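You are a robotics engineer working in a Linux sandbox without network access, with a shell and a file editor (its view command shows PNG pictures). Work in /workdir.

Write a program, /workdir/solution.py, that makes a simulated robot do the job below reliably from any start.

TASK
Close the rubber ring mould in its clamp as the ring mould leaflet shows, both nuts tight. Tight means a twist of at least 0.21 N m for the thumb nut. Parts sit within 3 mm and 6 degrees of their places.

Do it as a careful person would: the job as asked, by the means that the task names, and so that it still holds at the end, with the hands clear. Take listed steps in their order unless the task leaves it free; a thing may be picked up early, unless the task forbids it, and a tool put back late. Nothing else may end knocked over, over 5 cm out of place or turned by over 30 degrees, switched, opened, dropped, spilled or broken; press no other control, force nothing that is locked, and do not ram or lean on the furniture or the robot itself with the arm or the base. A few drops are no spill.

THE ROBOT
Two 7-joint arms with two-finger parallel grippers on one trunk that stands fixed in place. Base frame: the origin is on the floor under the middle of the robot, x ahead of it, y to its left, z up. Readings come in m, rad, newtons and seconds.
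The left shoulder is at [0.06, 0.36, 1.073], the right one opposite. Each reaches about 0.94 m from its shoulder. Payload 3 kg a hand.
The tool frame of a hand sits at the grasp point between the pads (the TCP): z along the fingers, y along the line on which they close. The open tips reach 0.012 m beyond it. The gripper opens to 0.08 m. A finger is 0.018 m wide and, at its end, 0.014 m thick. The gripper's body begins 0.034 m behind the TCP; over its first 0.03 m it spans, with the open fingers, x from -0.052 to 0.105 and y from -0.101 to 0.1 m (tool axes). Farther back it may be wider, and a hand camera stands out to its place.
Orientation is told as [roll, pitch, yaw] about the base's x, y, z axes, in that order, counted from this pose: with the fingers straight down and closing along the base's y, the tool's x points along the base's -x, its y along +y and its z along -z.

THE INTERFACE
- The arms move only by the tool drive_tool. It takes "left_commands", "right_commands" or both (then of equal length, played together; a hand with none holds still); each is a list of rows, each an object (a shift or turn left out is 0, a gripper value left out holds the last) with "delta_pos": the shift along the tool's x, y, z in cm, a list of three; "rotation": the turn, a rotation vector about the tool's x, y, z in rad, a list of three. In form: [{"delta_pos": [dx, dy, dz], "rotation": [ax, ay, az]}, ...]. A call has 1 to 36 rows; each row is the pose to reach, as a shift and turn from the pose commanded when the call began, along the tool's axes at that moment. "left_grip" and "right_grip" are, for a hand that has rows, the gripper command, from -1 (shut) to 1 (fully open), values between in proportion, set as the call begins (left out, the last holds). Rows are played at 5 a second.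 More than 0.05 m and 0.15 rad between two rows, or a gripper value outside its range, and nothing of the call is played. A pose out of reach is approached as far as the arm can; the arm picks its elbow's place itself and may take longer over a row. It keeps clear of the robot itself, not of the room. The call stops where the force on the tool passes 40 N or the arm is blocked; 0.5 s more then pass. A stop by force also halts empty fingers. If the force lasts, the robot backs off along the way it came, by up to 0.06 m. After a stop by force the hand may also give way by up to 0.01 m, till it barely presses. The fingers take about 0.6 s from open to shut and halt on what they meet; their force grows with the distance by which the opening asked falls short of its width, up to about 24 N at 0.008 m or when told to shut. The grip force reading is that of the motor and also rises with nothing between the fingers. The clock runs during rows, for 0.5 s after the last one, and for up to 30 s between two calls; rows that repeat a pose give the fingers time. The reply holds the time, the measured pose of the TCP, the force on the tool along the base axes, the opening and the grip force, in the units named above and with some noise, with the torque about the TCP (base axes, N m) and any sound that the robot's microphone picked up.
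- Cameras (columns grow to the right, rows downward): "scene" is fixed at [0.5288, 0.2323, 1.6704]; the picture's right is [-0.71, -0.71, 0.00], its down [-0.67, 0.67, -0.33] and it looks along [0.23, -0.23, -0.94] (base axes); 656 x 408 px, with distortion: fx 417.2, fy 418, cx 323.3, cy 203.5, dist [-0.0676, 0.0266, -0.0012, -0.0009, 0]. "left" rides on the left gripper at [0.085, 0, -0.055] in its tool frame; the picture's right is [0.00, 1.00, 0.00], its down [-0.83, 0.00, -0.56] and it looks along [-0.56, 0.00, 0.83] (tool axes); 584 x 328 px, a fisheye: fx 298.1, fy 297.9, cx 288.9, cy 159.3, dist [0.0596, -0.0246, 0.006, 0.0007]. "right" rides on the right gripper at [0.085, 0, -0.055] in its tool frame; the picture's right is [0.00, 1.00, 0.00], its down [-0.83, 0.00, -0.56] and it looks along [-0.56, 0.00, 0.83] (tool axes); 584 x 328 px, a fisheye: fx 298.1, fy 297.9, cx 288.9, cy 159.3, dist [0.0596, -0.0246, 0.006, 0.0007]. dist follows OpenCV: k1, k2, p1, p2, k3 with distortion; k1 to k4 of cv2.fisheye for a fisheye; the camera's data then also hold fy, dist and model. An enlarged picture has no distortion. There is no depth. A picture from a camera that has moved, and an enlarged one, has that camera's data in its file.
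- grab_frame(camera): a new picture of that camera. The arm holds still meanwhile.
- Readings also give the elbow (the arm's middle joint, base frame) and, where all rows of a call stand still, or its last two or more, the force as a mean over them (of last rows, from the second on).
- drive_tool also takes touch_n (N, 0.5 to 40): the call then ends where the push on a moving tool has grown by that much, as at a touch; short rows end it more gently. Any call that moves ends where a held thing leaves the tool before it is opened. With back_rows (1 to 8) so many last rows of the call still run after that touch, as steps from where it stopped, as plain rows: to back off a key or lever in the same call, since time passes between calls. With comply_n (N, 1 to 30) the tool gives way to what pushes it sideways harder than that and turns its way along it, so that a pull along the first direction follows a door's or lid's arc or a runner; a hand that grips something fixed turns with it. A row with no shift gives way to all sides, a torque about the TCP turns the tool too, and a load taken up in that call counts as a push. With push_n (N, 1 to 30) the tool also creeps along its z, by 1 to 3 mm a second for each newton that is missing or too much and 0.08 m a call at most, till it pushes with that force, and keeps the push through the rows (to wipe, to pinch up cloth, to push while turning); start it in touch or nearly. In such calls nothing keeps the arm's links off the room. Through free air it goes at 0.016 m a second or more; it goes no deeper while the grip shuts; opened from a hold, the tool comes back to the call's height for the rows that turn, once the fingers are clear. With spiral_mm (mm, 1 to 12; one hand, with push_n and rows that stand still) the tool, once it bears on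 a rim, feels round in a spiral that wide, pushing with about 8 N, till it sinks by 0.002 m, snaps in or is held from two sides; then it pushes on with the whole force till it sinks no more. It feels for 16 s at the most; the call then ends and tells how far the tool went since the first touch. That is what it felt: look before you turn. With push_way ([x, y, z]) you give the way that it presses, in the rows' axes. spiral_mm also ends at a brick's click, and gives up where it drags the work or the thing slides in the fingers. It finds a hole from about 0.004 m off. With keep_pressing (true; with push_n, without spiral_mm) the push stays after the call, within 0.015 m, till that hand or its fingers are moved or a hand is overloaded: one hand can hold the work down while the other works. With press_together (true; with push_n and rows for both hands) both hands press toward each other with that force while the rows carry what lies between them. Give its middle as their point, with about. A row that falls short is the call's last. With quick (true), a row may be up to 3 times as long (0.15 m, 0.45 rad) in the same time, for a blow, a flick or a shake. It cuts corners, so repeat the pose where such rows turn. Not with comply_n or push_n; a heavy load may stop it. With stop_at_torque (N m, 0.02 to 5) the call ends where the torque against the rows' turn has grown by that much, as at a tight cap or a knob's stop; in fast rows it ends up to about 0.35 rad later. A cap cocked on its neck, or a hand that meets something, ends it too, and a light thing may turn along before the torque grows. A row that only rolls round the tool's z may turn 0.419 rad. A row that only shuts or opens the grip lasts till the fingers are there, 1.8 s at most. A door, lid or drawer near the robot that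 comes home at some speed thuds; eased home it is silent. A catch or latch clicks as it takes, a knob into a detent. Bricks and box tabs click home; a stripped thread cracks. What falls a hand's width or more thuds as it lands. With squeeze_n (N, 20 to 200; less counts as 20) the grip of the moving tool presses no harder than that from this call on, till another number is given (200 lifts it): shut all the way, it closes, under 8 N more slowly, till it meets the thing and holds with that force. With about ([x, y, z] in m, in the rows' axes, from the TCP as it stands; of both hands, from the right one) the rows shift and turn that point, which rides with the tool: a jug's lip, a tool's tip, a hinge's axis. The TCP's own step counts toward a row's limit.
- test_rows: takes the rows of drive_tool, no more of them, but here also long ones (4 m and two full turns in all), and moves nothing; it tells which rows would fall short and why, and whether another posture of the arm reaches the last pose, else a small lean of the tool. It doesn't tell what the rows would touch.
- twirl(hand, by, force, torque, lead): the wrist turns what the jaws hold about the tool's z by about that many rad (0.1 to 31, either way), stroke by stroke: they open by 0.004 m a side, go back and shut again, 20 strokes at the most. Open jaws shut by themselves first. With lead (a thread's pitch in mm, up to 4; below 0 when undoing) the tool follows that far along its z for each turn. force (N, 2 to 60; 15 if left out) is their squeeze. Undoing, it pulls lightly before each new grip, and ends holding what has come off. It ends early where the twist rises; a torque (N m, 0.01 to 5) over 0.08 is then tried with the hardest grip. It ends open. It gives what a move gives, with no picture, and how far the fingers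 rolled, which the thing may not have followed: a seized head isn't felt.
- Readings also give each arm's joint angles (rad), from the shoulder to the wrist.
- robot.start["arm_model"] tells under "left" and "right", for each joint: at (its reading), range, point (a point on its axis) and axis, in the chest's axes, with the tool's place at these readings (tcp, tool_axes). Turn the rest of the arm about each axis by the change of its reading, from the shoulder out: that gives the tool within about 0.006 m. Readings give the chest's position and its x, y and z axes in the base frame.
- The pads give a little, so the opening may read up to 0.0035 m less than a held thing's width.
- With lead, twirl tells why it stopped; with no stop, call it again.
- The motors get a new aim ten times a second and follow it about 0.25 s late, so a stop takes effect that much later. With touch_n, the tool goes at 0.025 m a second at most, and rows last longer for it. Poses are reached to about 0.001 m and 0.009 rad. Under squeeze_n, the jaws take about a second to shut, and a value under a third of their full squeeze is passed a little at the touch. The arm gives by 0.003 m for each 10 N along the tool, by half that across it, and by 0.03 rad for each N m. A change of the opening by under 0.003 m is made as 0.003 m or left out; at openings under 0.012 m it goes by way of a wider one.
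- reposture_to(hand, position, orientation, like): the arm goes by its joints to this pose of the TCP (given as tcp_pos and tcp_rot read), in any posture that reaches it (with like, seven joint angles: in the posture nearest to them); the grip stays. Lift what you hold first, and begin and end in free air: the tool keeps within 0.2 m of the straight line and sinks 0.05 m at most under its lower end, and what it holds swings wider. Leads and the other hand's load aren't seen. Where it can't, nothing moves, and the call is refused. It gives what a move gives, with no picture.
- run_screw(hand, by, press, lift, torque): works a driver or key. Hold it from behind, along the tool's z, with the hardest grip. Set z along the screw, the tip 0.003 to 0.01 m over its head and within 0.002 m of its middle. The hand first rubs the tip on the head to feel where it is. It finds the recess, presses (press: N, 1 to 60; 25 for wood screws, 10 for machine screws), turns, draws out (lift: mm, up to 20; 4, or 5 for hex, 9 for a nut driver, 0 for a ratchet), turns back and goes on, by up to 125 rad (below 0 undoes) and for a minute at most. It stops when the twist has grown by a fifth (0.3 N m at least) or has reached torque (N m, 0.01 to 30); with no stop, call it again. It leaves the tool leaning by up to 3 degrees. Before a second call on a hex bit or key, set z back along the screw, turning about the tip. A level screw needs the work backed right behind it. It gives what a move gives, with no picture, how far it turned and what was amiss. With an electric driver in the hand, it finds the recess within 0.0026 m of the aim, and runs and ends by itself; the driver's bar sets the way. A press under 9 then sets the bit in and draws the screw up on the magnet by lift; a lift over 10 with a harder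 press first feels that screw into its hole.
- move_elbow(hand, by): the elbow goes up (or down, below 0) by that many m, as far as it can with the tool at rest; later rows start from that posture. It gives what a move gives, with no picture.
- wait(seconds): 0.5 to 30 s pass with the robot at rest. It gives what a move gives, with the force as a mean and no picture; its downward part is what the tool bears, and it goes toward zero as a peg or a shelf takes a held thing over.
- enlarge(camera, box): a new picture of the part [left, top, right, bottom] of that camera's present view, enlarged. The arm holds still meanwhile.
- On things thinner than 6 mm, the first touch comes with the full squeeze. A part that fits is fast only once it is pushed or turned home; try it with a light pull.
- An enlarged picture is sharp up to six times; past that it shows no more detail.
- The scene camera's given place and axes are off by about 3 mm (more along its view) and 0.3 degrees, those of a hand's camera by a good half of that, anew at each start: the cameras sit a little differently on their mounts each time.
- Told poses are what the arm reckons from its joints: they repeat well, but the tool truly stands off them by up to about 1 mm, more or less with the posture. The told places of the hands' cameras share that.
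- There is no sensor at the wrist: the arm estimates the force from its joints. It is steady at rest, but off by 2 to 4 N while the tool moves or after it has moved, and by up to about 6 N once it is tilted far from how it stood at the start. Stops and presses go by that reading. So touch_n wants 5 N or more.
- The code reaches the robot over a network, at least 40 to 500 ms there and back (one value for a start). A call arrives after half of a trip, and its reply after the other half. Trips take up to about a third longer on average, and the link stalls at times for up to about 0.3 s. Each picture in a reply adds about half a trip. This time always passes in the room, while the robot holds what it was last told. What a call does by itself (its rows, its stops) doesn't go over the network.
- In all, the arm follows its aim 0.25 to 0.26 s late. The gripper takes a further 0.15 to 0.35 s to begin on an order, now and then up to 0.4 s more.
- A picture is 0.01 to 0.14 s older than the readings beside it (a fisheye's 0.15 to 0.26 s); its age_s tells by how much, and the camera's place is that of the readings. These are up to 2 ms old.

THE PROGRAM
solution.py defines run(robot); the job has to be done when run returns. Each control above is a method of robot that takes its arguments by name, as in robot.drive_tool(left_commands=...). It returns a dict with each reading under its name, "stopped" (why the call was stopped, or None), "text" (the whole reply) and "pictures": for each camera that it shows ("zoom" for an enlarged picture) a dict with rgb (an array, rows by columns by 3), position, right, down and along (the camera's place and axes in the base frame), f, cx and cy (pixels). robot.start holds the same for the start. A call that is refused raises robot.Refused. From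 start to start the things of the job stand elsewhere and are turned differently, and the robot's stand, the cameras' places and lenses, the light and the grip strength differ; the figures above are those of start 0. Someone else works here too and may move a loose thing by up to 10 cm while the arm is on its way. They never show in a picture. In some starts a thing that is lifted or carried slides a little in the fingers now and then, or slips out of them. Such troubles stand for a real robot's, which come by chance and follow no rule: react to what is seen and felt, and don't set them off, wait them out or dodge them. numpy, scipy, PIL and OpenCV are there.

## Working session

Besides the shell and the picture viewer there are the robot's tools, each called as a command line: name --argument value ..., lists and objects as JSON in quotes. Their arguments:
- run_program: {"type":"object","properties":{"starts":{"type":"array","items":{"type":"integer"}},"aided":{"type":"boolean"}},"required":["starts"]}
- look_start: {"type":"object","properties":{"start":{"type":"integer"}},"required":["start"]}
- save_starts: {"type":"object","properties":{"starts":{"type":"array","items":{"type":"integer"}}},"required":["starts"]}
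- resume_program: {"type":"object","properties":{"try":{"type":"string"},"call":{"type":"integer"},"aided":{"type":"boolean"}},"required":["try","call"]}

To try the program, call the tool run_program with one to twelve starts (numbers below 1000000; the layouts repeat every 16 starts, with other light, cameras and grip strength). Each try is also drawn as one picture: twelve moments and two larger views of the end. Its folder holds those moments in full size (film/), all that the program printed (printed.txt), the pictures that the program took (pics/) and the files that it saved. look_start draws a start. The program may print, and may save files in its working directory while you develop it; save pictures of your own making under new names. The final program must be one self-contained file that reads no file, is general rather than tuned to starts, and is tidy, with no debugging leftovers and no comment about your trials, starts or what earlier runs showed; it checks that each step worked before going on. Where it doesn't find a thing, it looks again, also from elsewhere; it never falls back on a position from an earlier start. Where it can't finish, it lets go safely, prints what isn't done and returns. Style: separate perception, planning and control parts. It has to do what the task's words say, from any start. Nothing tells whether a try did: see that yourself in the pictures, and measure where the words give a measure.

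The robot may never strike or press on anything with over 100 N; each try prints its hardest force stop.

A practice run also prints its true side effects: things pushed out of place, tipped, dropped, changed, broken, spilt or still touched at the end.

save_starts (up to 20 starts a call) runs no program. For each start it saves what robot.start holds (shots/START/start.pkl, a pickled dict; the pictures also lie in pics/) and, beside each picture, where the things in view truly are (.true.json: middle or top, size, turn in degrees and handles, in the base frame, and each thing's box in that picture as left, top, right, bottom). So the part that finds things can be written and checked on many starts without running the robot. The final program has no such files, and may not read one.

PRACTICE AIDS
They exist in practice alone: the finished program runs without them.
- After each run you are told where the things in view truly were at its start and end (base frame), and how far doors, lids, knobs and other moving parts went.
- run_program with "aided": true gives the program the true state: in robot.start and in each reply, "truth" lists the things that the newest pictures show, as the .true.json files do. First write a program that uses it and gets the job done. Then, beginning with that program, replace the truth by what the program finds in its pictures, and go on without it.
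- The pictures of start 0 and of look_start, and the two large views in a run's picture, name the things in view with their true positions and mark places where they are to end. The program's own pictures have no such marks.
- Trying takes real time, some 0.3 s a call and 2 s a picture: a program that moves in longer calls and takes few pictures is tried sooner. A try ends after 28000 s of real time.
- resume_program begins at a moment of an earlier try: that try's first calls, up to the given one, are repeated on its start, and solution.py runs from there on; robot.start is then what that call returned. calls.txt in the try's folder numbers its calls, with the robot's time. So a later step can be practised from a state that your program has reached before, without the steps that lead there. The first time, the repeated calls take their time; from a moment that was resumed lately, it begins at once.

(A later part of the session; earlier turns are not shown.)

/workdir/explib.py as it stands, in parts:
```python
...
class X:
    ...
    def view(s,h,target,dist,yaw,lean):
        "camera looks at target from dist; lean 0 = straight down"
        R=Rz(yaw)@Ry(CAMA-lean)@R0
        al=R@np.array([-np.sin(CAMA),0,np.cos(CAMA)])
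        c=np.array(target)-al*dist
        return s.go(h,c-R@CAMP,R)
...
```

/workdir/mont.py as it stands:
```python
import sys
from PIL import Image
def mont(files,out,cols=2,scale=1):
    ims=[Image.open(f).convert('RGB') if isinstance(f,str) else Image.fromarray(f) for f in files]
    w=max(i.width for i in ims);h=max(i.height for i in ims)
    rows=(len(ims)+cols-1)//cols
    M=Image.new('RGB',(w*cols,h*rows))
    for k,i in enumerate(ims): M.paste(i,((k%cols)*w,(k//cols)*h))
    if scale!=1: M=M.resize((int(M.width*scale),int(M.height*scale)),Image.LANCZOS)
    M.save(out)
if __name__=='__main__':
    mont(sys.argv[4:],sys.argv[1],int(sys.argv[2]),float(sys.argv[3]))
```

run_program --starts '[2]'

```text
start 2: the program ran to its end; ended at 145 s after 139 calls; force stops 0; side effects: none; picture: runs/006_start2/film.png
truly, at the start (base frame, m): mould clamp middle [0.579, 0.035, 0.776], turned 106.0 degrees; yellow mould half middle [0.528, 0.251, 0.748], turned -147.0 degrees; pink mould half middle [0.561, -0.114, 0.748], turned 122.0 degrees; pressure plate middle [0.429, 0.04, 0.744], turned -86.0 degrees; slim brass core middle [0.694, 0.099, 0.751], turned -44.0 degrees; stout brass core middle [0.678, -0.107, 0.751], turned -40.0 degrees; brass sprue bush middle [0.689, 0.057, 0.757], turned -16.0 degrees; thumb nut middle [0.472, -0.084, 0.747], turned 164.0 degrees; thumb nut middle [0.445, 0.262, 0.747], turned -129.0 degrees; black case middle [0.53, 0.36, 0.749], turned -94.0 degrees; bush block middle [0.67, 0.19, 0.75], turned -90.0 degrees; orange case middle [0.62, 0.355, 0.749], turned -82.0 degrees; white card box right front ear middle [0.483, 0.442, 0.741], turned to -0.0 degrees (shut 90.0, open 0.0); white card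 box right side middle [0.568, 0.442, 0.741], turned to 0.0 degrees (shut 90.0, open 0.0); white card box right back ear middle [0.651, 0.442, 0.741], turned to 0.0 degrees (shut 90.0, open 0.0); ring mould leaflet middle [0.881, 0.103, 0.873], turned -84.0 degrees
truly, at the end (base frame, m): mould clamp middle [0.544, 0.123, 0.776], turned 54.0 degrees; yellow mould half middle [0.528, 0.251, 0.748], turned -147.0 degrees; pink mould half middle [0.561, -0.114, 0.748], turned 122.0 degrees; pressure plate middle [0.429, 0.04, 0.744], turned -86.0 degrees; slim brass core middle [0.694, 0.099, 0.751], turned -44.0 degrees; stout brass core middle [0.678, -0.107, 0.751], turned -40.0 degrees; brass sprue bush middle [0.689, 0.057, 0.757], turned -16.0 degrees; thumb nut middle [0.472, -0.084, 0.747], turned 164.0 degrees; thumb nut middle [0.445, 0.262, 0.747], turned -129.0 degrees; bush block middle [0.67, 0.19, 0.75], turned -90.0 degrees; black case middle [0.53, 0.36, 0.749], turned -94.0 degrees; orange case middle [0.62, 0.355, 0.749], turned -82.0 degrees; ring mould leaflet middle [0.881, 0.103, 0.873], turned -84.0 degrees; white card box right side middle [0.568, 0.442, 0.741], turned to 0.0 degrees (shut 90.0, open 0.0); white card box right front ear middle [0.483, 0.442, 0.741], turned to -0.0 degrees (shut 90.0, open 0.0); white card box right back ear middle [0.651, 0.442, 0.741], turned to 0.0 degrees (shut 90.0, open 0.0)
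truly, parts that move: white card box right front ear turns from 90 (shut) to 0 (open) degrees: -0 at the start, -0 to -0 on the way, -0 at the end; white card box right side turns from 90 (shut) to 0 (open) degrees: 0 at the start, 0 to 0 on the way, 0 at the end; white card box right back ear turns from 90 (shut) to 0 (open) degrees: 0 at the start, 0 to 0 on the way, 0 at the end
pose)', 'left hand would fall short': 'row 2, 3 (row 2: the arm is stretched; short by 0.081 m and 0.0 rad; another posture of the arm reaches the last pose)', 'pictures': {}}
{'stopped': None, 'text': 'every row is in reach', 'every row is in reach': '', 'pictures': {}}
left go err mm [0.4 0.2 0.7] rot [ 0.002  0.006 -0.005] None t 122.8 []
left go err mm [-0.3 -0.4 -0.6] rot [-0.002 -0.001 -0.001] None t 124.5 []
left go err mm [ 0.7 -0.5  9.2] rot [-0.002 -0.001 -0.001] stopped in row 7 (left hand): the force on the tool changed by as much as was asked; the commanded pose now lies on the row's line, as far along as the tool got t 126.7 []
[0.5775, 0.0422, 0.7642] [-0.6, -0.4, -1.5]
left go err mm [-1.1  0.4  0.1] rot [-0.002 -0.001  0.007] None t 127.6 []
[0.0, 0.1, -1.1]
time: 131.3
left_tcp_pos: [0.5762, 0.0424, 0.7651]
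left_tcp_rot: [-0.002, 0.0, -1.292]
left_contact_force: [-3.4, 1.6, 1.1]
left_mean force: [-1.74, 0.73, -0.33]
left_moment: [-0.41, 0.52, -0.56]
left_gripper_width: 0.0619
left_grip_force: 28.3
left_joint angles: [0.244, 0.703, 0.295, 1.955, -0.377, 0.538, -0.49]
left_elbow: [0.3109, 0.273, 1.2632]
right_tcp_pos: [0.4507, -0.3491, 1.0499]
right_tcp_rot: [0.0, -0.002, 0.002]
right_contact_force: [0.1, 0.2, 0.1]
right_mean force: [0.07, 0.22, 0.09]
right_moment: [-0.12, 0.36, 0.08]
right_gripper_width: 0.08
right_grip_force: 0.1
right_joint angles: [0.054, -0.457, -0.026, 2.594, -0.014, 1.004, 0.038]
right_elbow: [-0.0051, -0.3658, 1.393]
left joints allow a turn about the tool's z of: [3.491, -3.316]
chest position: [-0.0001, 0.0001, 1.0731]
chest axes: [[1.0, 0.0, 0.0001], [0.0, 1.0, 0.0], [-0.0001, 0.0, 1.0]]
left go err mm [ 0.5 -0.3 -0.2] rot [0.004 0.001 0.006] None t 133.6 []
[-0.8, 1.9, -15.4] [-0.18, 0.03, -0.11] 0.0619
left go err mm [-0.5 -0.2 -0.6] rot [-0.007 -0.006  0.005] None t 138.4 []
left go err mm [0.6 0.8 7.2] rot [-0.004  0.003 -0.004] stopped in row 12 (left hand): the force on the tool changed by as much as was asked; the commanded pose now lies on the row's line, as far along as the tool got t 141.6 []
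[0.5481, 0.128, 0.7664] [0.0, 0.7, -13.0] of: [2.618, -4.538]
chest position: [0.0002, 0.0002, 1.0731]
chest axes: [[1.0, 0.0, -0.0002], [0.0, 1.0, -0.0001], [0.0002, 0.0001, 1.0]]
stopped in row 12 (left hand): the force on the tool changed by as much as was asked; the commanded pose now lies on the row's line, as far along as the tool got
left go err mm [-0.6 -0.4 -0.7] rot [-0.001  0.003  0.002] None t 144.5 []
```

```bash
cd /workdir; python3 - <<'E'
import numpy as np
np.set_printoptions(linewidth=200,suppress=True,precision=4)
t=np.load('runs/006_start2/tr.npy')
c=np.cumsum(t[:,:6],0)
last=None
for i in range(len(t)):
    p=(t[i,6:9]-[0.6,0.1,0.9])*1e3*[-1,1,-1]
    if last is None or np.abs(t[i,6:9]-last[6:9]).max()>0.00035 or np.abs(t[i,9:12]-last[9:12]).max()>0.002:
        print(i,c[i,[0,1,2,4]],np.round(p,1),t[i,9:12]); last=t[i]
E
head -5 runs/006_start2/printed.txt
```

```text
0 [0.2 0.  0.  0. ] [0.9 0.2 0.6] [0.002 0.    0.002]
5 [1.2 0.  0.  0. ] [1.9 0.4 0.7] [-0.003  0.002  0.002]
6 [1.4 0.  0.  0. ] [1.8 0.7 0.7] [-0.007  0.002  0.001]
10 [2.2 0.  0.  0. ] [2.4 0.7 0.6] [-0.007  0.002  0.001]
15 [3.2 0.  0.  0. ] [ 3.8 -0.1  0.6] [-0.007  0.002  0.001]
21 [4.4 0.  0.  0. ] [4.9 0.4 0.5] [-0.007  0.002  0.001]
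30 [3.8 0.  0.  0. ] [3.9 0.3 0.9] [-0.007  0.002  0.001]
35 [2.8 0.  0.  0. ] [ 2.9 -0.1  0.7] [-0.007  0.002  0.001]
40 [1.8 0.  0.  0. ] [1.8 0.7 0.8] [-0.007  0.002  0.001]
45 [0.8 0.  0.  0. ] [1.3 0.5 0.8] [-0.007  0.002  0.001]
48 [0.2 0.  0.  0. ] [0.6 0.3 0.7] [-0.007  0.002  0.001]
52 [-0.    0.75  0.    0.  ] [0.3 1.3 0.4] [-0.007  0.002  0.001]
57 [-0.  2.  0.  0.] [-0.   2.2  0.4] [-0.007  0.002  0.001]
62 [-0.    3.25  0.    0.  ] [-0.2  3.4  0.5] [-0.007  0.002  0.001]
67 [-0.   4.5  0.   0. ] [0.3 3.8 0.7] [-0.007  0.002  0.001]
71 [-0.  5.  1.  0.] [0.1 4.7 1.7] [-0.007  0.002  0.001]
73 [-0.  5.  2.  0.] [0.1 4.8 2.8] [-0.007  0.002  0.001]
75 [-0.  5.  3.  0.] [0.1 4.8 3.6] [-0.007  0.002  0.001]
77 [-0.  5.  4.  0.] [0.1 4.7 4.8] [-0.007  0.002  0.001]
79 [-0.  5.  5.  0.] [-0.1  4.9  5.5] [-0.007  0.002  0.001]
81 [-0.  5.  6.  0.] [0.2 4.9 6.6] [-0.007  0.002  0.001]
83 [-0.  5.  7.  0.] [0.2 4.9 7.8] [-0.007  0.002  0.001]
85 [-0.  5.  8.  0.] [0.3 3.8 8.7] [-0.007  0.002  0.001]
87 [-0.  5.  9.  0.] [0.5 3.9 9.7] [-0.007  0.002  0.001]
89 [-0.  5. 10.  0.] [ 0.4  4.  10.9] [-0.007  0.002  0.001]
91 [-0.  5. 11.  0.] [ 0.4  4.  11.5] [-0.007  0.002  0.001]
93 [-0.  5. 12.  0.] [ 0.6  3.8 12.8] [-0.007  0.002  0.001]
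95 [-0.  5. 13.  0.] [ 0.6  3.8 13.6] [-0.007  0.002  0.001]
97 [-0.  5. 14.  0.] [ 0.3  4.  14.6] [-0.007  0.002  0.001]
99 [-0.  5. 15.  0.] [ 0.3  3.9 15.8] [-0.007  0.002  0.001]
104 [-0.    5.   15.    0.01] [ 0.2  4.  15.8] [-0.004  0.01   0.002]
109 [-0.    5.   15.    0.02] [-0.1  3.9 15.7] [-0.002  0.019  0.002]
114 [-0.    5.   15.    0.03] [-0.1  3.9 15.7] [0.    0.028 0.002]
117 [-0.     5.    15.     0.036] [-0.3  4.6 15.5] [-0.005  0.035  0.002]
118 [-0.     5.    15.     0.038] [ 0.6  4.4 15.5] [-0.003  0.033  0.002]
right go err mm [ 0.9  1.  -0.2] rot [0.    0.    0.002] None t 2.8 []
left go err mm [ 0.5 -0.4  0.3] rot [0.004 0.002 0.002] None t 4.8 []
left go err mm [-1.1  0.2 -0.8] rot [0.002 0.    0.002] None t 5.7 []
{'stopped': None, 'text': 'left hand would fall short: row 2, 3 (row 2: the arm is stretched; short by 0.081 m and 0.0 rad; another posture of the arm reaches the last pose)', 'left hand would fall short': 'row 2, 3 (row 2: the arm is stretched; short by 0.081 m and 0.0 rad; another posture of the arm reaches the last pose)', 'pictures': {}}
{'stopped': None, 'text': 'every row is in reach', 'every row is in reach': '', 'pictures': {}}
```

```bash
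mkdir -p /workdir/src; cd /workdir; cat > src/00_head.py <<'E'
"""Close the rubber ring mould in its clamp, in the order of the leaflet.

The file has five parts: geometry, the shapes of the things, perception, planning and control.
Lengths are in metres, poses are 4 x 4 matrices, and a part's origin is the middle of its underside.
"""
import itertools
from dataclasses import dataclass, field

import cv2
import numpy as np
from scipy import ndimage
from scipy.spatial.transform import Rotation

MM = 0.001


class Trouble(Exception):
    """A step did not work out."""


E
cat > src/10_geometry.py <<'E'
# ======================================================================================
# Geometry
# ======================================================================================

UP = np.array([0.0, 0.0, 1.0])
FINGERS_DOWN = np.diag([-1.0, 1.0, -1.0])


def rotation(vector):
    return Rotation.from_rotvec(vector).as_matrix()


def rotation_vector(matrix):
    return Rotation.from_matrix(matrix[:3, :3]).as_rotvec()


def make_pose(position=(0, 0, 0), axes=np.eye(3)):
    pose = np.eye(4)
    pose[:3, :3] = axes
    pose[:3, 3] = position
    return pose


def flat_pose(x=0.0, y=0.0, z=0.0, yaw=0.0):
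    return make_pose((x, y, z), rotation(UP * yaw))


def tool_axes(yaw, tilt=0.0):
    """Fingers down, turned by yaw, then tipped away from the camera's side by tilt."""
    return rotation(UP * yaw) @ rotation([0, -tilt, 0]) @ FINGERS_DOWN


def inverse(pose):
    return make_pose(-pose[:3, :3].T @ pose[:3, 3], pose[:3, :3].T)


def transform(pose, points):
    return np.asarray(points) @ pose[:3, :3].T + pose[:3, 3]


def shifted(pose, shift):
    return make_pose(pose[:3, 3] + shift, pose[:3, :3])


def raised(pose, height):
    return shifted(pose, UP * height)


def nudged(pose, step):
    """The pose shifted by step[:3] and turned about its own origin by step[3:]."""
    return make_pose(pose[:3, 3] + step[:3], rotation(step[3:]) @ pose[:3, :3])


def yaw_of(pose):
    return float(np.arctan2(pose[1, 0], pose[0, 0]))


def lean_of(pose):
    return float(np.arccos(np.clip(pose[2, 2], -1, 1)))


def wrapped(angle, period=2 * np.pi):
    return (angle + period / 2) % period - period / 2


def unit(vectors):
    return vectors / np.maximum(np.linalg.norm(vectors, axis=-1, keepdims=True), 1e-12)


def swing_between(start, end):
    """The rotation vector of the shortest turn that takes one direction to another."""
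    axis = np.cross(start, end)
    return unit(axis) * np.arctan2(np.linalg.norm(axis), start @ end)


def slab_span(start, step, low, high):
    """The stretch of start + t * step that lies between low and high."""
    step = np.where(np.abs(step) < 1e-12, 1e-12, step)
    first, second = (low - start) / step, (high - start) / step
    return np.minimum(first, second), np.maximum(first, second)


@dataclass
class Box:
    low: tuple
    high: tuple

    def distance(self, points):
        beyond = np.maximum(self.low - points, points - self.high)
        return np.linalg.norm(np.maximum(beyond, 0), axis=-1) + np.minimum(beyond.max(-1), 0)

    def hides(self, eye, points, margin):
        enter, leave = slab_span(eye, points - eye, np.subtract(self.low, margin), np.add(self.high, margin))
        return np.maximum(enter.max(-1), 0) < np.minimum(leave.min(-1), 1)

    def skin(self, spacing):
        ticks = [np.linspace(a, b, int(np.ceil((b - a) / spacing)) + 1) for a, b in zip(self.low, self.high)]
        points = np.stack(np.meshgrid(*ticks), -1).reshape(-1, 3)
        return points[self.distance(points) > -1e-6]


@dataclass
class Cylinder:
    radius: float
    bottom: float
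    top: float
    centre: tuple = (0.0, 0.0)

    def distance(self, points):
        beyond = np.stack([np.linalg.norm(points[..., :2] - self.centre, axis=-1) - self.radius,
                           np.maximum(self.bottom - points[..., 2], points[..., 2] - self.top)], -1)
        return np.linalg.norm(np.maximum(beyond, 0), axis=-1) + np.minimum(beyond.max(-1), 0)

    def hides(self, eye, points, margin):
        start, step = eye[:2] - self.centre, points - eye
        square = np.maximum((step[:, :2] ** 2).sum(-1), 1e-12)
        nearest = -(step[:, :2] @ start) / square
        inside = nearest ** 2 - (start @ start - (self.radius + margin) ** 2) / square
        half = np.sqrt(np.maximum(inside, 0))
        enter, leave = slab_span(eye[2], step[:, 2], self.bottom - margin, self.top + margin)
        enter, leave = np.maximum(enter, nearest - half), np.minimum(leave, nearest + half)
        return (inside > 0) & (np.maximum(enter, 0) < np.minimum(leave, 1))

    def skin(self, spacing):
        levels = np.linspace(self.bottom, self.top, int(np.ceil((self.top - self.bottom) / spacing)) + 1)
        return np.concatenate([circle(self.radius, z, self.centre, 12)[:, :3] for z in levels])

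    def flanks(self, eye):
        """The two lines along which the side passes out of sight."""
        towards = eye[:2] - self.centre
        spread = np.arccos(min(self.radius / max(np.linalg.norm(towards), 1e-9), 1.0))
        angles = np.arctan2(towards[1], towards[0]) + np.array([-spread, spread])
        feet = self.centre + self.radius * np.stack([np.cos(angles), np.sin(angles)], -1)
        return np.concatenate([line((*foot, self.bottom), (*foot, self.top), 1 * MM) for foot in feet])


def line(start, end, spacing=2 * MM):
    """Samples of a straight edge: each row holds a point and the edge's direction there."""
    start, end = np.array(start), np.array(end)
    count = max(2, int(np.linalg.norm(end - start) / spacing))
    points = start + (np.arange(count)[:, None] + 1) / (count + 1) * (end - start)
    return np.hstack([points, np.tile(unit(end - start), (count, 1))])


def circle(radius, z, centre=(0.0, 0.0), count=40):
    angles = np.arange(count) * 2 * np.pi / count
    cos, sin, one = np.cos(angles), np.sin(angles), np.ones(count)
    return np.stack([centre[0] + radius * cos, centre[1] + radius * sin, z * one, -sin, cos, 0 * one], -1)


def polygon(corners, z):
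    return np.concatenate([line((*a, z), (*b, z)) for a, b in zip(corners, np.roll(corners, -1, 0))])


def rectangle(length, width):
    return np.array([(1, 1), (-1, 1), (-1, -1), (1, -1)]) * (length / 2, width / 2)


E
cat > src/45_arm.py <<'E'
class Reach:
    """What one arm can reach, and the paths of its tool."""

    STRETCH_MARGIN = 0.014
    ROLL_MARGIN = 0.3

    def __init__(self, model, chest, side):
        points = np.array(model["point"]) + chest
        axes = np.array(model["axis"])
        start = make_pose(np.array(model["tcp"]) + chest, np.array(model["tool_axes"]).T)
        wrist = transform(inverse(start), points[5])
        self.side = side
        self.shoulder = points[0]
        self.stretch = np.linalg.norm(points[3] - points[0]) + np.linalg.norm(points[5] - points[3])
        self.wrist_back, self.wrist_aside = -wrist[2], np.hypot(*wrist[:2])
        roll = np.arctan2(-wrist[1], wrist[0])
        self.roll_range = np.sort(roll - np.sign(axes[6] @ start[:3, 2]) * (np.array(model["range"][6]) - model["at"][6]))

    def _outward(self, pose):
        """The direction from the wrist to the tool's axis, with the elbow up."""
        along = pose[:3, 2]
        forearm = unit(unit(pose[:3, 3] - self.wrist_back * along - self.shoulder) - 0.25 * UP)
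        return unit(forearm - (forearm @ along) * along)

    def slack(self, pose):
        """How much farther the arm could still stretch at this pose."""
        wrist = pose[:3, 3] - self.wrist_back * pose[:3, 2] - self.wrist_aside * self._outward(pose)
        return self.stretch - self.STRETCH_MARGIN - np.linalg.norm(wrist - self.shoulder)

    def roll(self, pose):
        """The last joint's turn at this pose, counted anticlockwise from above."""
        outward = self._outward(pose) @ pose[:3, :3]
        middle = self.roll_range.mean()
        return middle + wrapped(np.arctan2(outward[1], -outward[0]) - middle)

    def roll_slack(self, pose):
        roll = self.roll(pose)
        return min(roll - self.roll_range[0], self.roll_range[1] - roll) - self.ROLL_MARGIN

    def allows(self, pose):
        return self.slack(pose) > 0 and self.roll_slack(pose) > 0

    def _swing_and_twist(self, pose):
        swing = swing_between(-UP, pose[:3, 2])
        twist = yaw_of(rotation(-swing) @ pose[:3, :3] @ FINGERS_DOWN)
        offset = pose[:3, 3] - self.shoulder
        expected = np.arctan2(offset[1], offset[0]) + self.roll(pose)
        return np.append(swing, expected + wrapped(twist - expected))

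    def path(self, start, end, step, turn_step=0.12):
        """Poses from start to end that ease in and out and roll the way that the wrist allows."""
        first, last = self._swing_and_twist(start), self._swing_and_twist(end)
        travel = end[:3, 3] - start[:3, 3]
        length = max(np.linalg.norm(travel) / step, np.linalg.norm(last - first) / turn_step)
        count = int(np.ceil(length)) + (2 if length > 2 else 0) or 1
        pace = np.minimum(1, np.minimum(np.arange(count) + 1, count - np.arange(count)) / 3) if length > 2 else np.ones(count)
        pace = pace if pace.sum() >= length else np.insert(pace, count // 2, 1.0)
        poses = []
        for share in np.cumsum(pace) / pace.sum():
            turn = first + share * (last - first)
            poses.append(make_pose(start[:3, 3] + share * travel, rotation(turn[:3]) @ tool_axes(turn[3])))
        return poses


E
cat > dev_collect.py <<'E'
import pickle,json,glob
class H:
    def __init__(s,robot,side,box):
        s.r=robot;s.side=side;s.box=box
        s.reach=Reach(robot.start['arm_model'][side],np.array(robot.start['chest position']),side)
    @property
    def pose(s):
        l=s.box['last'];return make_pose(l[s.side+'_tcp_pos'],Rotation.from_euler('xyz',l[s.side+'_tcp_rot']).as_matrix()@FINGERS_DOWN)
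    def go(s,T):
        P=s.reach.path(s.pose,T,0.045)
        while P:
            A=inverse(s.pose);ch,P=P[:22],P[22:]
            rows=[dict(delta_pos=list((A@p)[:3,3]*100),rotation=list(rotation_vector(A@p))) for p in ch]
            s.box['last']=s.r.drive_tool(**{s.side+'_commands':rows})
        e=inverse(T)@s.pose
        l=s.box['last']
        if np.linalg.norm(e[:3,3])>.003 or l['stopped']: print('SHORT',np.round(e[:3,3],3),np.round(rotation_vector(e),2),l['stopped'],l['text'][-150:])
        s.box['j'].append((s.side,s.reach.roll(s.pose),s.reach.roll_range,s.reach.slack(s.pose),l[s.side+'_joint angles']))
    def shot(s,tag,X,size):
        T=s.pose;c=transform(inverse(T),X)-[0.085,0,-0.055]
        x,y,z=c[1],c@[-0.8269,0,-0.5623],c@[-0.5623,0,0.8269]
        r=np.hypot(x,y);th=np.arctan2(r,z);u=289+298*th*x/r;v=160+298*th*y/r
        h=max(49,min(163,298*size/2/z));u=np.clip(u,h,584-h);v=np.clip(v,h,328-h)
        r=s.r.enlarge(camera=s.side,box=[int(u-h),int(v-h),int(u+h),int(v+h)])
        s.box['log'].append(dict(tag=tag,side=s.side,pic=r['pictures']['zoom'],tool=T,width=s.box['last'][s.side+'_gripper_width']))
def run(robot):
    box=dict(last=robot.start,log=[],j=[])
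    hs={k:H(robot,k,box) for k in('left','right')}
    T={}
    for s in range(16):
        d=pickle.load(open(f'/workdir/shots/{s}/start.pkl','rb'))
        names={t['name']:t for t in robot.start['truth']}
        cur={}
        for c in('scene','left','right'):
            for t in json.load(open(f'/workdir/shots/{s}/pics/000_{c}.true.json'))['things']: cur[t['name']]=t
        if cur['mould clamp']['centre']==names['mould clamp']['centre']: T=cur
    park={'left':make_pose((0.38,0.5,1.05),tool_axes(0)),'right':make_pose((0.38,-0.5,1.05),tool_axes(0))}
    hs['right'].go(park['right'])
    h=hs['left']
    for name,size in(('yellow mould half',.11),('pink mould half',.11),('mould clamp',.22),('pressure plate',.18),('slim brass core',.05),('stout brass core',.05),('brass sprue bush',.06),('thumb nut',.06)):
        X=np.array(T[name]['centre'])
        up=0.13 if size>.15 else 0.08
        az=np.arctan2(X[1]-.36,X[0]-.06)
        for yaw,tilt in((1.4,0),(0,0),(0,-.45),(-1.4,0),(-2.9,0),(-2.9,-.4),(-1.4,.3)):
            R=tool_axes(az+yaw,tilt);P=make_pose(X-R[:,2]*up,R)
            if not h.reach.allows(P) : continue
            h.go(P);h.shot(name,X,size)
    h.go(park['left'])
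    pickle.dump((box['log'],box['j'],T),open('log.pkl','wb'))
E
cat src/00_head.py src/10_geometry.py src/45_arm.py dev_collect.py > solution.py
```

```text
(no output)
```

run_program --starts '[11]' --aided true

```text
start 11: the program ran to its end; ended at 186 s after 82 calls; force stops 0; side effects: none; picture: runs/007_start11/film.png
truly, at the start (base frame, m): mould clamp middle [0.683, -0.018, 0.776], turned -99.0 degrees; yellow mould half middle [0.725, 0.226, 0.748], turned -105.0 degrees; pink mould half middle [0.76, -0.158, 0.748], turned -154.0 degrees; pressure plate middle [0.501, 0.021, 0.744], turned -76.0 degrees; slim brass core middle [0.571, 0.056, 0.751], turned -108.0 degrees; stout brass core middle [0.615, 0.206, 0.751], turned 99.0 degrees; brass sprue bush middle [0.513, -0.034, 0.757], turned -54.0 degrees; thumb nut middle [0.509, -0.196, 0.747], turned 155.0 degrees; thumb nut middle [0.586, -0.044, 0.747], turned 154.0 degrees; black case middle [0.58, 0.31, 0.749], turned -94.0 degrees; white card box right front ear middle [0.533, 0.392, 0.741], turned to -0.0 degrees (shut 90.0, open 0.0); orange case middle [0.67, 0.305, 0.749], turned -82.0 degrees; white card box right side middle [0.618, 0.392, 0.741], turned to 0.0 degrees (shut 90.0, open 0.0); bush block middle [0.72, 0.14, 0.75], turned -90.0 degrees; white card box right back ear middle [0.701, 0.392, 0.741], turned to 0.0 degrees (shut 90.0, open 0.0)
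truly, at the end (base frame, m): mould clamp middle [0.683, -0.018, 0.776], turned -99.0 degrees; yellow mould half middle [0.725, 0.226, 0.748], turned -105.0 degrees; pink mould half middle [0.76, -0.158, 0.748], turned -154.0 degrees; pressure plate middle [0.501, 0.021, 0.744], turned -76.0 degrees; slim brass core middle [0.571, 0.056, 0.751], turned -108.0 degrees; stout brass core middle [0.615, 0.206, 0.751], turned 99.0 degrees; brass sprue bush middle [0.513, -0.034, 0.757], turned -54.0 degrees; thumb nut middle [0.509, -0.196, 0.747], turned 155.0 degrees; thumb nut middle [0.586, -0.044, 0.747], turned 154.0 degrees; white card box inner wall middle [0.486, 0.5, 0.741], turned to 0.0 degrees (shut 90.0, open 0.0); white card box wall top middle [0.51, 0.5, 0.741], turned to -0.0 degrees (shut 90.0, open 0.0); white card box front wall middle [0.535, 0.5, 0.741], turned to -0.0 degrees (shut 90.0, open 0.0); white card box right front ear middle [0.533, 0.392, 0.741], turned to -0.0 degrees (shut 90.0, open 0.0); white card box left front ear middle [0.533, 0.608, 0.741], turned to -0.0 degrees (shut 90.0, open 0.0); white card box middle [0.618, 0.5, 0.741], turned -90.0 degrees; white card box right side middle [0.618, 0.392, 0.741], turned to 0.0 degrees (shut 90.0, open 0.0)
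truly, parts that move: white card box right front ear turns from 90 (shut) to 0 (open) degrees: -0 at the start, -0 to -0 on the way, -0 at the end; white card box right side turns from 90 (shut) to 0 (open) degrees: 0 at the start, 0 to 0 on the way, 0 at the end; white card box right back ear turns from 90 (shut) to 0 (open) degrees: 0 at the start, 0 to 0 on the way, 0 at the end; white card box right lid wing turns from 90 (shut) to 0 (open) degrees: 0 at the start, 0 to 0 on the way, 0 at the end; white card box inner wall turns from 90 (shut) to 0 (open) degrees: 0 at the start, 0 to 0 on the way, 0 at the end; white card box wall top turns from 90 (shut) to 0 (open) degrees: -0 at the start, -0 to -0 on the way, -0 at the end; white card box front wall turns from 90 (shut) to 0 (open) degrees: -0 at the start, -0 to -0 on the way, -0 at the end; white card box left front ear turns from 90 (shut) to 0 (open) degrees: -0 at the start, -0 to -0 on the way, -0 at the end
```

```bash
ls /workdir/runs
```

```text
001_start0
003_start0
004_start2
005_start2
006_start2
007_start11
```

```bash
cd /workdir; python3 - <<'E'
import pickle,numpy as np
from mont import mont
log,j,T=pickle.load(open('runs/007_start11/log.pkl','rb'))
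np.set_printoptions(precision=2,suppress=True,linewidth=150)
print(j[0][2],j[1][2])
for s,roll,rg,sl,q in j[::3]: print(s,'%.2f'%roll,'roll-j7 %.2f'%(roll-q[6]),'slack %.3f'%sl,np.array(q))
print([(l['tag'][:5]) for l in log])
idx=[i for i,l in enumerate(log) if l['tag'][:4] in('pres','bras','moul')]
mont([log[i]['pic']['rgb'] for i in idx][::2][:10],'v/a.png',5,0.5)
E
```

```text
[-1.5   4.23] [-4.24  1.48]
right -0.41 roll-j7 -0.16 slack 0.386 [-0.12 -0.63 -0.28  2.7  -0.19  1.06 -0.26]
left -3.39 roll-j7 -0.91 slack 0.115 [-0.42  0.89  0.74  1.65 -0.74  0.9  -2.48]
left -1.40 roll-j7 -2.91 slack 0.063 [ 0.35  0.76  0.26  1.4  -0.21  1.01  1.51]
left -3.49 roll-j7 -1.40 slack 0.185 [-0.24  0.73  0.87  1.9  -1.19  0.61 -2.09]
left -0.00 roll-j7 -0.24 slack 0.083 [ 0.2   0.81  0.59  1.51 -0.39  1.41  0.24]
left -1.40 roll-j7 -3.18 slack 0.198 [-0.1   0.62  0.65  2.02 -0.6   0.69  1.78]
left -3.39 roll-j7 -1.19 slack 0.198 [-0.55  1.1   1.21  1.96 -1.22  1.09 -2.2 ]
left -0.00 roll-j7 -0.72 slack 0.217 [-0.85  1.06  1.21  2.03 -1.21  1.06  0.72]
left -3.52 roll-j7 -1.72 slack 0.309 [-1.08  1.27  1.32  2.31 -1.93  1.06 -1.8 ]
left -0.00 roll-j7 -0.44 slack 0.059 [ 0.03  1.23  1.09  1.32 -0.89  1.63  0.44]
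left -1.40 roll-j7 -3.46 slack 0.128 [-0.32  1.41  1.36  1.66 -1.43  1.35  2.05]
left -3.51 roll-j7 -1.59 slack 0.223 [-0.5   1.34  1.29  2.02 -1.88  1.05 -1.92]
['yello', 'yello', 'yello', 'yello', 'pink ', 'mould', 'mould', 'mould', 'mould', 'press', 'press', 'press', 'press', 'press', 'slim ', 'slim ', 'slim ', 'slim ', 'slim ', 'stout', 'stout', 'stout', 'stout', 'stout', 'brass', 'brass', 'brass', 'brass', 'brass', 'thumb', 'thumb', 'thumb', 'thumb']
```

View /workdir/v/a.png

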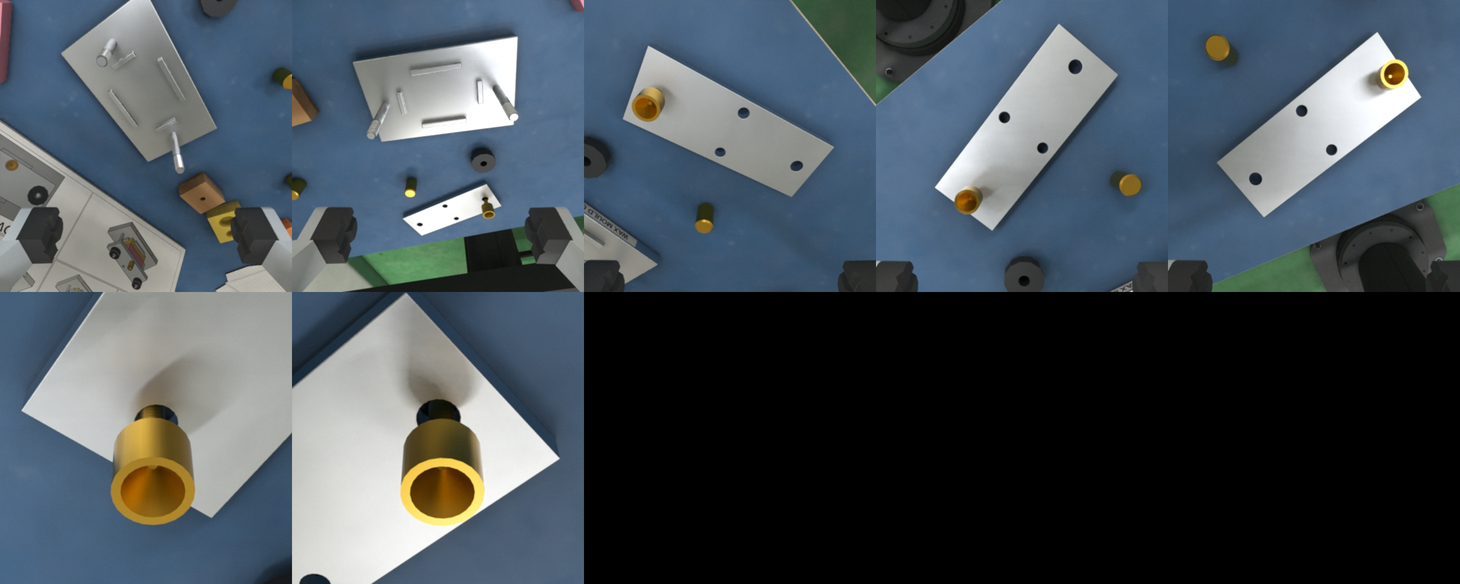

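```bash
cd /workdir; python3 - <<'E'
s=open('src/45_arm.py').read()
s=s.replace("np.arctan2(-wrist[1], wrist[0])","np.arctan2(wrist[1], wrist[0])").replace("np.arctan2(outward[1], -outward[0])","np.arctan2(-outward[1], -outward[0])")
open('src/45_arm.py','w').write(s)
E
cat > src/30_fit.py <<'E'
# ======================================================================================
# Perception
# ======================================================================================

class View:
    """An undistorted picture, the camera's pose, and the things that may stand in its way."""

    def __init__(self, picture, camera, tool=None, opening=0.0):
        self.rgb = np.asarray(picture["rgb"], np.uint8)
        self.image = cv2.GaussianBlur(self.rgb.astype(np.float32), (0, 0), 0.8)
        self.focal = np.array([picture["f"], picture.get("fy", picture["f"])])
        self.centre = np.array([picture["cx"], picture["cy"]])
        self.camera, self.tool, self.opening = camera, tool, opening

    @property
    def eye(self):
        return self.camera[:3, 3]

    def local(self, points):
        return (points - self.eye) @ self.camera[:3, :3]

    def project(self, points):
        local = self.local(points)
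        return self.centre + self.focal * local[..., :2] / np.maximum(local[..., 2:], 1e-3)

    def on_level(self, pixels, z):
        """Where the rays through the pixels meet a level plane."""
        slopes = (np.asarray(pixels) - self.centre) / self.focal
        rays = np.concatenate([slopes, np.ones_like(slopes[..., :1])], -1) @ self.camera[:3, :3].T
        return self.eye + rays * (z - self.eye[2]) / np.minimum(rays[..., 2:], -1e-3)

    def contains(self, pixels, border=4):
        return ((pixels > border) & (pixels < np.array(self.rgb.shape[1::-1]) - 1 - border)).all(-1)

    def sample(self, pixels, image=None):
        image = self.image if image is None else image
        flat = np.asarray(pixels, np.float32).reshape(-1, 2)
        padded = np.resize(flat, (int(np.ceil(len(flat) / 512)) or 1, 512, 2))
        values = cv2.remap(image, padded[..., 0], padded[..., 1], cv2.INTER_LINEAR, borderMode=cv2.BORDER_REPLICATE)
        return values.reshape(-1, *image.shape[2:])[:len(flat)].reshape(*np.shape(pixels)[:-1], *image.shape[2:])

    def hidden(self, points, things, margin):
        hidden = np.zeros(len(points), bool)
        for solids, pose in things:
            back = inverse(pose)
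            eye, local = transform(back, self.eye), transform(back, points)
            for solid in solids:
                hidden |= solid.hides(eye, local, margin)
        return hidden

    def clear_of(self, points, others):
        """Which points are in the picture, with neither the hand nor another thing before them."""
        things = list(others) + [(hand_solids(self.opening), self.tool)]
        return self.contains(self.project(points)) & ~self.hidden(points, things, 0.8 * MM)


def visible_edges(view, shape, pose, others):
    """The samples of the shape's edges that the view shows, in the shape's own frame."""
    eye = transform(inverse(pose), view.eye)
    edges = np.concatenate([shape.edges] + [side.flanks(eye) for side in shape.round_sides])
    points = transform(pose, edges[:, :3])
    facing = np.abs((unit(edges[:, :3] - eye) * edges[:, 3:]).sum(-1)) < 0.97
    return edges[facing & view.clear_of(points, others) & ~view.hidden(points, [(shape.solids, pose)], -0.25 * MM)]


def projected_edges(view, edges, pose):
    """The edge samples as points, pixels and unit normals in the picture."""
    points = transform(pose, edges[:, :3])
    pixels = view.project(points)
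    along = unit(view.project(points + 0.1 * MM * edges[:, 3:] @ pose[:3, :3].T) - pixels)
    return points, pixels, np.stack([-along[:, 1], along[:, 0]], -1)


def nearest_steps(view, pixels, normals, reach):
    """How far along each normal the colour steps most sharply, and how clear that step is (0 to 1)."""
    offsets = np.arange(-reach - 2, reach + 3)
    along = np.stack([normals[:, 1], -normals[:, 0]], -1)
    grid = (pixels[:, None, None] + offsets[None, :, None, None] * normals[:, None, None]
            + np.array([-2, 0, 2])[None, None, :, None] * along[:, None, None])
    profile = view.sample(grid).mean(2)
    steps = np.linalg.norm(profile[:, 2:] - profile[:, :-2], axis=-1)
    contrast = steps[:, 1:-1] / (profile[:, 2:-2].mean(-1) + 40)
    peaks = (steps[:, 1:-1] >= steps[:, :-2]) & (steps[:, 1:-1] > steps[:, 2:])
    merit = peaks * np.minimum(contrast, 0.5) * np.exp(-0.7 * (offsets[2:-2] / reach) ** 2)
    rows, best = np.arange(len(pixels)), merit.argmax(1)
    before, peak, after = (steps[rows, best + k] for k in range(3))
    fraction = 0.5 * (before - after) / np.minimum(before - 2 * peak + after, -1e-6)
    clarity = peaks[rows, best] * np.clip((contrast[rows, best] - 0.035) / 0.1, 0, 1)
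    return offsets[2:-2][best] + np.clip(fraction, -0.5, 0.5), clarity


def edge_equations(view, edges, pose, reach):
    """Pixel misfits of the edges, their weights, and their slopes for a step of the part and of the camera."""
    points, pixels, normals = projected_edges(view, edges, pose)
    local = view.local(points)
    reach = int(np.clip(reach * view.focal[0] / local[:, 2].mean(), 3, 30))
    misfits, clarity = nearest_steps(view, pixels, normals, reach)
    slope = normals * view.focal / local[:, 2:]
    slope = np.column_stack([slope, -(slope * local[:, :2]).sum(-1) / local[:, 2]])
    world = slope @ view.camera[:3, :3].T
    by_part = np.hstack([world, np.cross(points - pose[:3, 3], world)])
    by_camera = -np.hstack([slope, np.cross(local, slope)])
    return misfits, clarity, by_part, by_camera, reach


def solve_robustly(slopes, misfits, clarity, scale, prior_weights, prior_misfits):
    """Least squares that discounts stray edges; all edges together count as a few dozen measurements."""
    step = np.zeros(slopes.shape[1])
    share = min(1.0, 60 / max(clarity.sum(), 1)) / 0.5 ** 2
    for width in (2 * scale, scale, scale):
        weights = share * clarity / (1 + ((misfits - slopes @ step) / width) ** 2) ** 2
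        normal = (slopes * weights[:, None]).T @ slopes + np.diag(prior_weights)
        step = np.linalg.solve(normal, slopes.T @ (weights * misfits) + prior_weights * prior_misfits)
    return step


def pose_difference(target, pose):
    return np.concatenate([target[:3, 3] - pose[:3, 3], rotation_vector(target[:3, :3] @ pose[:3, :3].T)])


def fit_pose(views, shape, pose, leeway, others=(), anchor=None, reach=2 * MM):
    """Draw the shape's edges onto those in the views; leeway says how far each freedom may leave the anchor.

    Returns the pose and the share of the visible edges that the pictures bear out.
    """
    anchor = pose if anchor is None else anchor
    support = 0.0
    for stage in (1, 1, 0.6, 0.6, 0.3, 0.3, 0.2):
        shown = [(view, visible_edges(view, shape, pose, others)) for view in views]
        equations = [edge_equations(view, edges, pose, stage * reach) for view, edges in shown if len(edges) > 8]
        if not equations:
            return pose, 0.0
        misfits, clarity, slopes = (np.concatenate([part[k] for part in equations]) for k in range(3))
        scale = max(1.2, 0.35 * max(part[4] for part in equations))
        step = solve_robustly(slopes, misfits, clarity, scale, np.asarray(leeway) ** -2.0, pose_difference(anchor, pose))
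        support = float((np.minimum(2 * clarity, 1) * (np.abs(misfits - slopes @ step) < 1.3)).mean())
        pose = nudged(pose, step)
    return pose, support


E
cat > dims.py <<'E'
import pickle,sys
exec(open('src/00_head.py').read()+open('src/10_geometry.py').read()+open('src/30_fit.py').read())
from scipy.optimize import least_squares
from mont import mont
np.set_printoptions(precision=2,suppress=True,linewidth=170)
def hand_solids(o):
    h=o/2
    return [Box((-.010,h-.001,-.009),(.010,h+.015,.013)),Box((-.010,-h-.015,-.009),(.010,-h+.001,.013)),Box((-.011,h+.003,-.036),(.011,h+.027,-.008)),Box((-.011,-h-.027,-.036),(.011,-h-.003,-.008)),Box((-.022,-.101,-.11),(.022,.101,-.034))]
@dataclass
class Shape:
    solids:list; edges:np.ndarray; round_sides:list=field(default_factory=list)
def cam(p):
    A=np.array([p['right'],p['down'],p['along']]).T; U,_,V=np.linalg.svd(A); return make_pose(p['position'],U@V)
def fl(a,b,n): # fixed count line
    a,b=np.array(a),np.array(b);P=a+(np.arange(n)[:,None]+1)/(n+1)*(b-a);return np.hstack([P,np.tile(unit(b-a),(n,1))])
def fp(c,z,n=25): return np.concatenate([fl((*a,z),(*b,z),n) for a,b in zip(c,np.roll(c,-1,0))])
def blk(l,w,z0,z1): return Box((-l/2,-w/2,z0),(l/2,w/2,z1))
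def gon(r): a=np.arange(12)*np.pi/6; return r*np.stack([np.cos(a),np.sin(a)],-1)
M=lambda d:{k:v*MM for k,v in d.items()}
def yellow(d):
    d=M(d);H=.016
    return Shape([blk(.072,.05,0,H)],np.concatenate([fp(rectangle(d['l'],d['w']),H),fp(rectangle(.072,.05),H-d['h']),circle(d['R'],H,(d['X'],d['Y'])),circle(d['r'],H,(d['x'],d['y']))]))
def pink(d):
    d=M(d);H=.016
    return Shape([blk(.072,.05,0,H)],np.concatenate([fp(rectangle(d['l'],d['w']),H),fp(rectangle(.072,.05),H-d['h']),circle(d['R'],H,(d['X'],d['Y'])),circle(d['r'],H,(d['x'],d['y'])),circle(d['s'],H,(d['sx'],d['sy']))]))
def plate(d):
    d=M(d);H=.008
    return Shape([blk(.14,.052,0,H)],np.concatenate([fp(rectangle(d['l'],d['w']),H),circle(d['R'],H,(d['X'],0)),circle(d['R'],H,(-d['X'],0)),circle(d['r'],H,(d['x'],d['y'])),circle(d['r2'],H,(d['x2'],d['y2']))]))
def clamp(d):
    d=M(d);H=.012
    st=[Cylinder(d['r'],H,.046,(s*d['X'],0)) for s in(1,-1)]
    e=[fp(rectangle(d['l'],d['w']),H)]+[circle(d['rt'],d['top'],(s*d['X'],0),16) for s in(1,-1)]
    for s in(1,-1):
        e+=[fl((-.02,s*d[k],d['rz']),(.02,s*d[k],d['rz']),15) for k in('yo','yi')]+[fl((s*d[k],-.01,d['rz']),(s*d[k],.01,d['rz']),10) for k in('xo','xi')]
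    return Shape([blk(.15,.09,0,H)]+[Cylinder(.004,H,.0715,(s*.056,0)) for s in(1,-1)],np.concatenate(e),st)
def core(d):
    d=M(d);return Shape([Cylinder(d['R'],0,.0215)],np.concatenate([circle(d['R'],d['z']),circle(d['r'],.023)]),[Cylinder(d['R'],.002,.02)])
def bush(d):
    d=M(d);return Shape([Cylinder(d['R'],d['z'],.034),Cylinder(d['s'],0,.02)],np.concatenate([circle(d['R'],.034),circle(d['r'],.034),circle(d['R'],d['z'])]),[Cylinder(d['R'],.021,.033),Cylinder(d['s'],.009,.019)])
def nut(d):
    d=M(d);return Shape([Cylinder(.0145,d['z'],.015)],np.concatenate([fp(gon(d['R']),.015,4),fp(gon(d['R']),d['z'],4),circle(d['r'],.015)]))
def draw(v,sh,pose,oth=()):
    im=v.rgb.copy();e=visible_edges(v,sh,pose,oth)
    for p in v.project(transform(pose,e[:,:3])): cv2.circle(im,(int(p[0]*8),int(p[1]*8)),8,(255,0,0),-1,cv2.LINE_AA,3)
    return im
def fitdims(views,make,d,pose,free,verbose=True):
    d=dict(d);poses=[pose]*len(views)
    for it in range(8):
        sh=make(d);rows=[];A=np.zeros((len(free),)*2);b=np.zeros(len(free));sup=[]
        for i,v in enumerate(views):
            poses[i],s=fit_pose([v],sh,poses[i],[.01,.01,.002,.002,.002,.3],anchor=nudged(poses[i],np.zeros(6)) if it else None,reach=(3 if it<2 else 1)*MM);sup.append(s)
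            poses[i]=flat_pose(*poses[i][:3,3],yaw_of(poses[i]))
            eye=transform(inverse(poses[i]),v.eye)
            al=lambda sh:np.concatenate([sh.edges]+[x.flanks(eye) for x in sh.round_sides])
            E=al(sh);vis=visible_edges(v,sh,poses[i],());m=np.array([np.abs(vis-e).sum(1).min()<1e-12 for e in E])
            mis,cl,J,_,_=edge_equations(v,E[m],poses[i],(1.5 if it<4 else .6)*MM)
            _,px,nn=projected_edges(v,E[m],poses[i]);D=[]
            for k in free:
                d2=dict(d);d2[k]+=.01;D.append(((v.project(transform(poses[i],al(make(d2))[m][:,:3]))-px)*nn).sum(1)/.01)
            D=np.array(D).T;w=cl/(1+(mis/(4 if it<4 else 1.5))**2)**2
            F=np.hstack([D,J[:,[0,1,2,5]]*[MM,MM,MM,.01]]);N=(F*w[:,None]).T@F+np.diag([0]*len(free)+[1e-3,1e-3,30,1e-3]);g=F.T@(w*mis);n=len(free)
            K=N[:n,n:]@np.linalg.inv(N[n:,n:]);A+=N[:n,:n]-K@N[n:,:n];b+=g[:n]-K@g[n:]
        st=np.linalg.solve(A+np.eye(len(free))*5,b)
        for k,x in zip(free,st): d[k]+=x
    print({k:round(float(d[k]),2) for k in free},'support',np.array(sup))
    print('   ',[tuple(np.round(p[:3,3]*1e3,1).tolist()) for p in poses])
    return d,poses
if __name__=='__main__':
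    log,j,T=pickle.load(open('runs/007_start11/log.pkl','rb'))
    spec={'yellow mould half':(yellow,dict(l=72,w=50,h=16,R=13.5,X=16,Y=2,r=11,x=-17,y=2),'h R X Y r x y'),
    'pink mould half':(pink,dict(l=72,w=50,h=16,R=10.5,X=16,Y=2,r=8,x=-17,y=2,s=3.5,sx=0,sy=-16),'R X Y r x y s sx sy'),
    'pressure plate':(plate,dict(l=140,w=52,R=4.7,X=56,r=4,x=0,y=-16,r2=4,x2=0,y2=16),'w R X r x y r2 x2 y2'),
    'mould clamp':(clamp,dict(l=150,w=90,r=4,X=56,rt=3,top=72,yo=31,yi=27,xo=42,xi=38,rz=16),'w r X rt top yo yi xo xi rz'),
    'slim brass core':(core,dict(R=7.5,z=21.8,r=6.3),'z r'),'stout brass core':(core,dict(R=10,z=21.8,r=8.8),'z r'),
    'brass sprue bush':(bush,dict(R=8,r=6,s=2.8,z=20),'r s z'),'thumb nut':(nut,dict(R=15,r=4.3,z=5),'r z')}
    ims=[]
    for n,(mk,d,free) in spec.items():
        vs=[View(l['pic'],cam(l['pic']),l['tool'],l['width']) for l in log if l['tag']==n]
        t=T[n];print(n,t['centre'])
        d,ps=fitdims(vs,mk,d,flat_pose(*t['centre'][:2],.74,np.radians(t['yaw'])),free.split())
        k=min(1,len(vs)-1);ims.append(draw(vs[k],mk(d),ps[k]))
    mont(ims,'v/a.png',4,0.68)
E
python3 dims.py
```

```text
yellow mould half [0.725, 0.226, 0.748]
{'h': 16.05, 'R': 12.84, 'X': 15.97, 'Y': -0.0, 'r': 10.57, 'x': -17.12, 'y': -0.1} support [1.   1.   0.99 0.99]
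    [(723.8, 226.0, 741.3), (725.2, 228.0, 741.7), (725.9, 225.0, 741.2), (725.0, 224.8, 741.7)]
pink mould half [0.76, -0.158, 0.748]
{'R': 10.04, 'X': 16.02, 'Y': -0.02, 'r': 7.08, 'x': -16.99, 'y': 1.88, 's': 3.18, 'sx': 0.04, 'sy': -17.01} support [0.91]
    [(760.0, -159.3, 742.3)]
pressure plate [0.501, 0.021, 0.744]
{'w': 52.06, 'R': 4.6, 'X': 55.88, 'r': 3.8, 'x': 0.03, 'y': -16.99, 'r2': 3.79, 'x2': 0.03, 'y2': 16.97} support [0.92 0.95 0.89 0.93 0.89]
    [(499.4, 21.4, 742.2), (500.9, 22.5, 742.2), (502.3, 22.4, 741.9), (500.9, 19.1, 741.8), (500.3, 19.9, 741.8)]
mould clamp [0.683, -0.018, 0.776]
{'w': 89.78, 'r': 3.52, 'X': 56.64, 'rt': 3.17, 'top': 72.66, 'yo': 30.7, 'yi': 26.33, 'xo': 41.5, 'xi': 37.84, 'rz': 16.48} support [0.85 0.96 0.9  0.97]
    [(681.3, -17.6, 740.2), (683.0, -16.7, 740.2), (682.8, -19.3, 740.0), (682.3, -19.5, 740.0)]
slim brass core [0.571, 0.056, 0.751]
{'z': 21.61, 'r': 6.32} support [0.85 0.86 0.95 0.96 1.  ]
    [(570.7, 57.9, 741.0), (572.5, 57.9, 740.9), (572.8, 57.7, 741.6), (571.3, 55.1, 741.4), (571.0, 55.4, 741.6)]
stout brass core [0.615, 0.206, 0.751]
{'z': 21.58, 'r': 8.79} support [0.81 0.79 1.   0.96 1.  ]
    [(614.5, 208.1, 738.6), (616.9, 206.8, 738.9), (616.1, 207.2, 738.7), (613.5, 204.4, 738.9), (613.9, 204.5, 738.5)]
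brass sprue bush [0.513, -0.034, 0.757]
{'r': 6.14, 's': 2.8, 'z': 19.78} support [0.95 0.98 0.31 0.97 0.28]
    [(512.1, -32.7, 742.0), (514.3, -32.3, 741.2), (516.2, -35.0, 722.9), (512.6, -34.9, 741.1), (506.4, -31.1, 719.9)]
thumb nut [0.586, -0.044, 0.747]
{'r': 4.22, 'z': 4.91} support [0.94 0.94 0.91 0.85]
    [(584.3, -42.7, 742.0), (586.1, -41.9, 742.1), (585.6, -45.1, 742.1), (585.0, -44.8, 742.4)]
```

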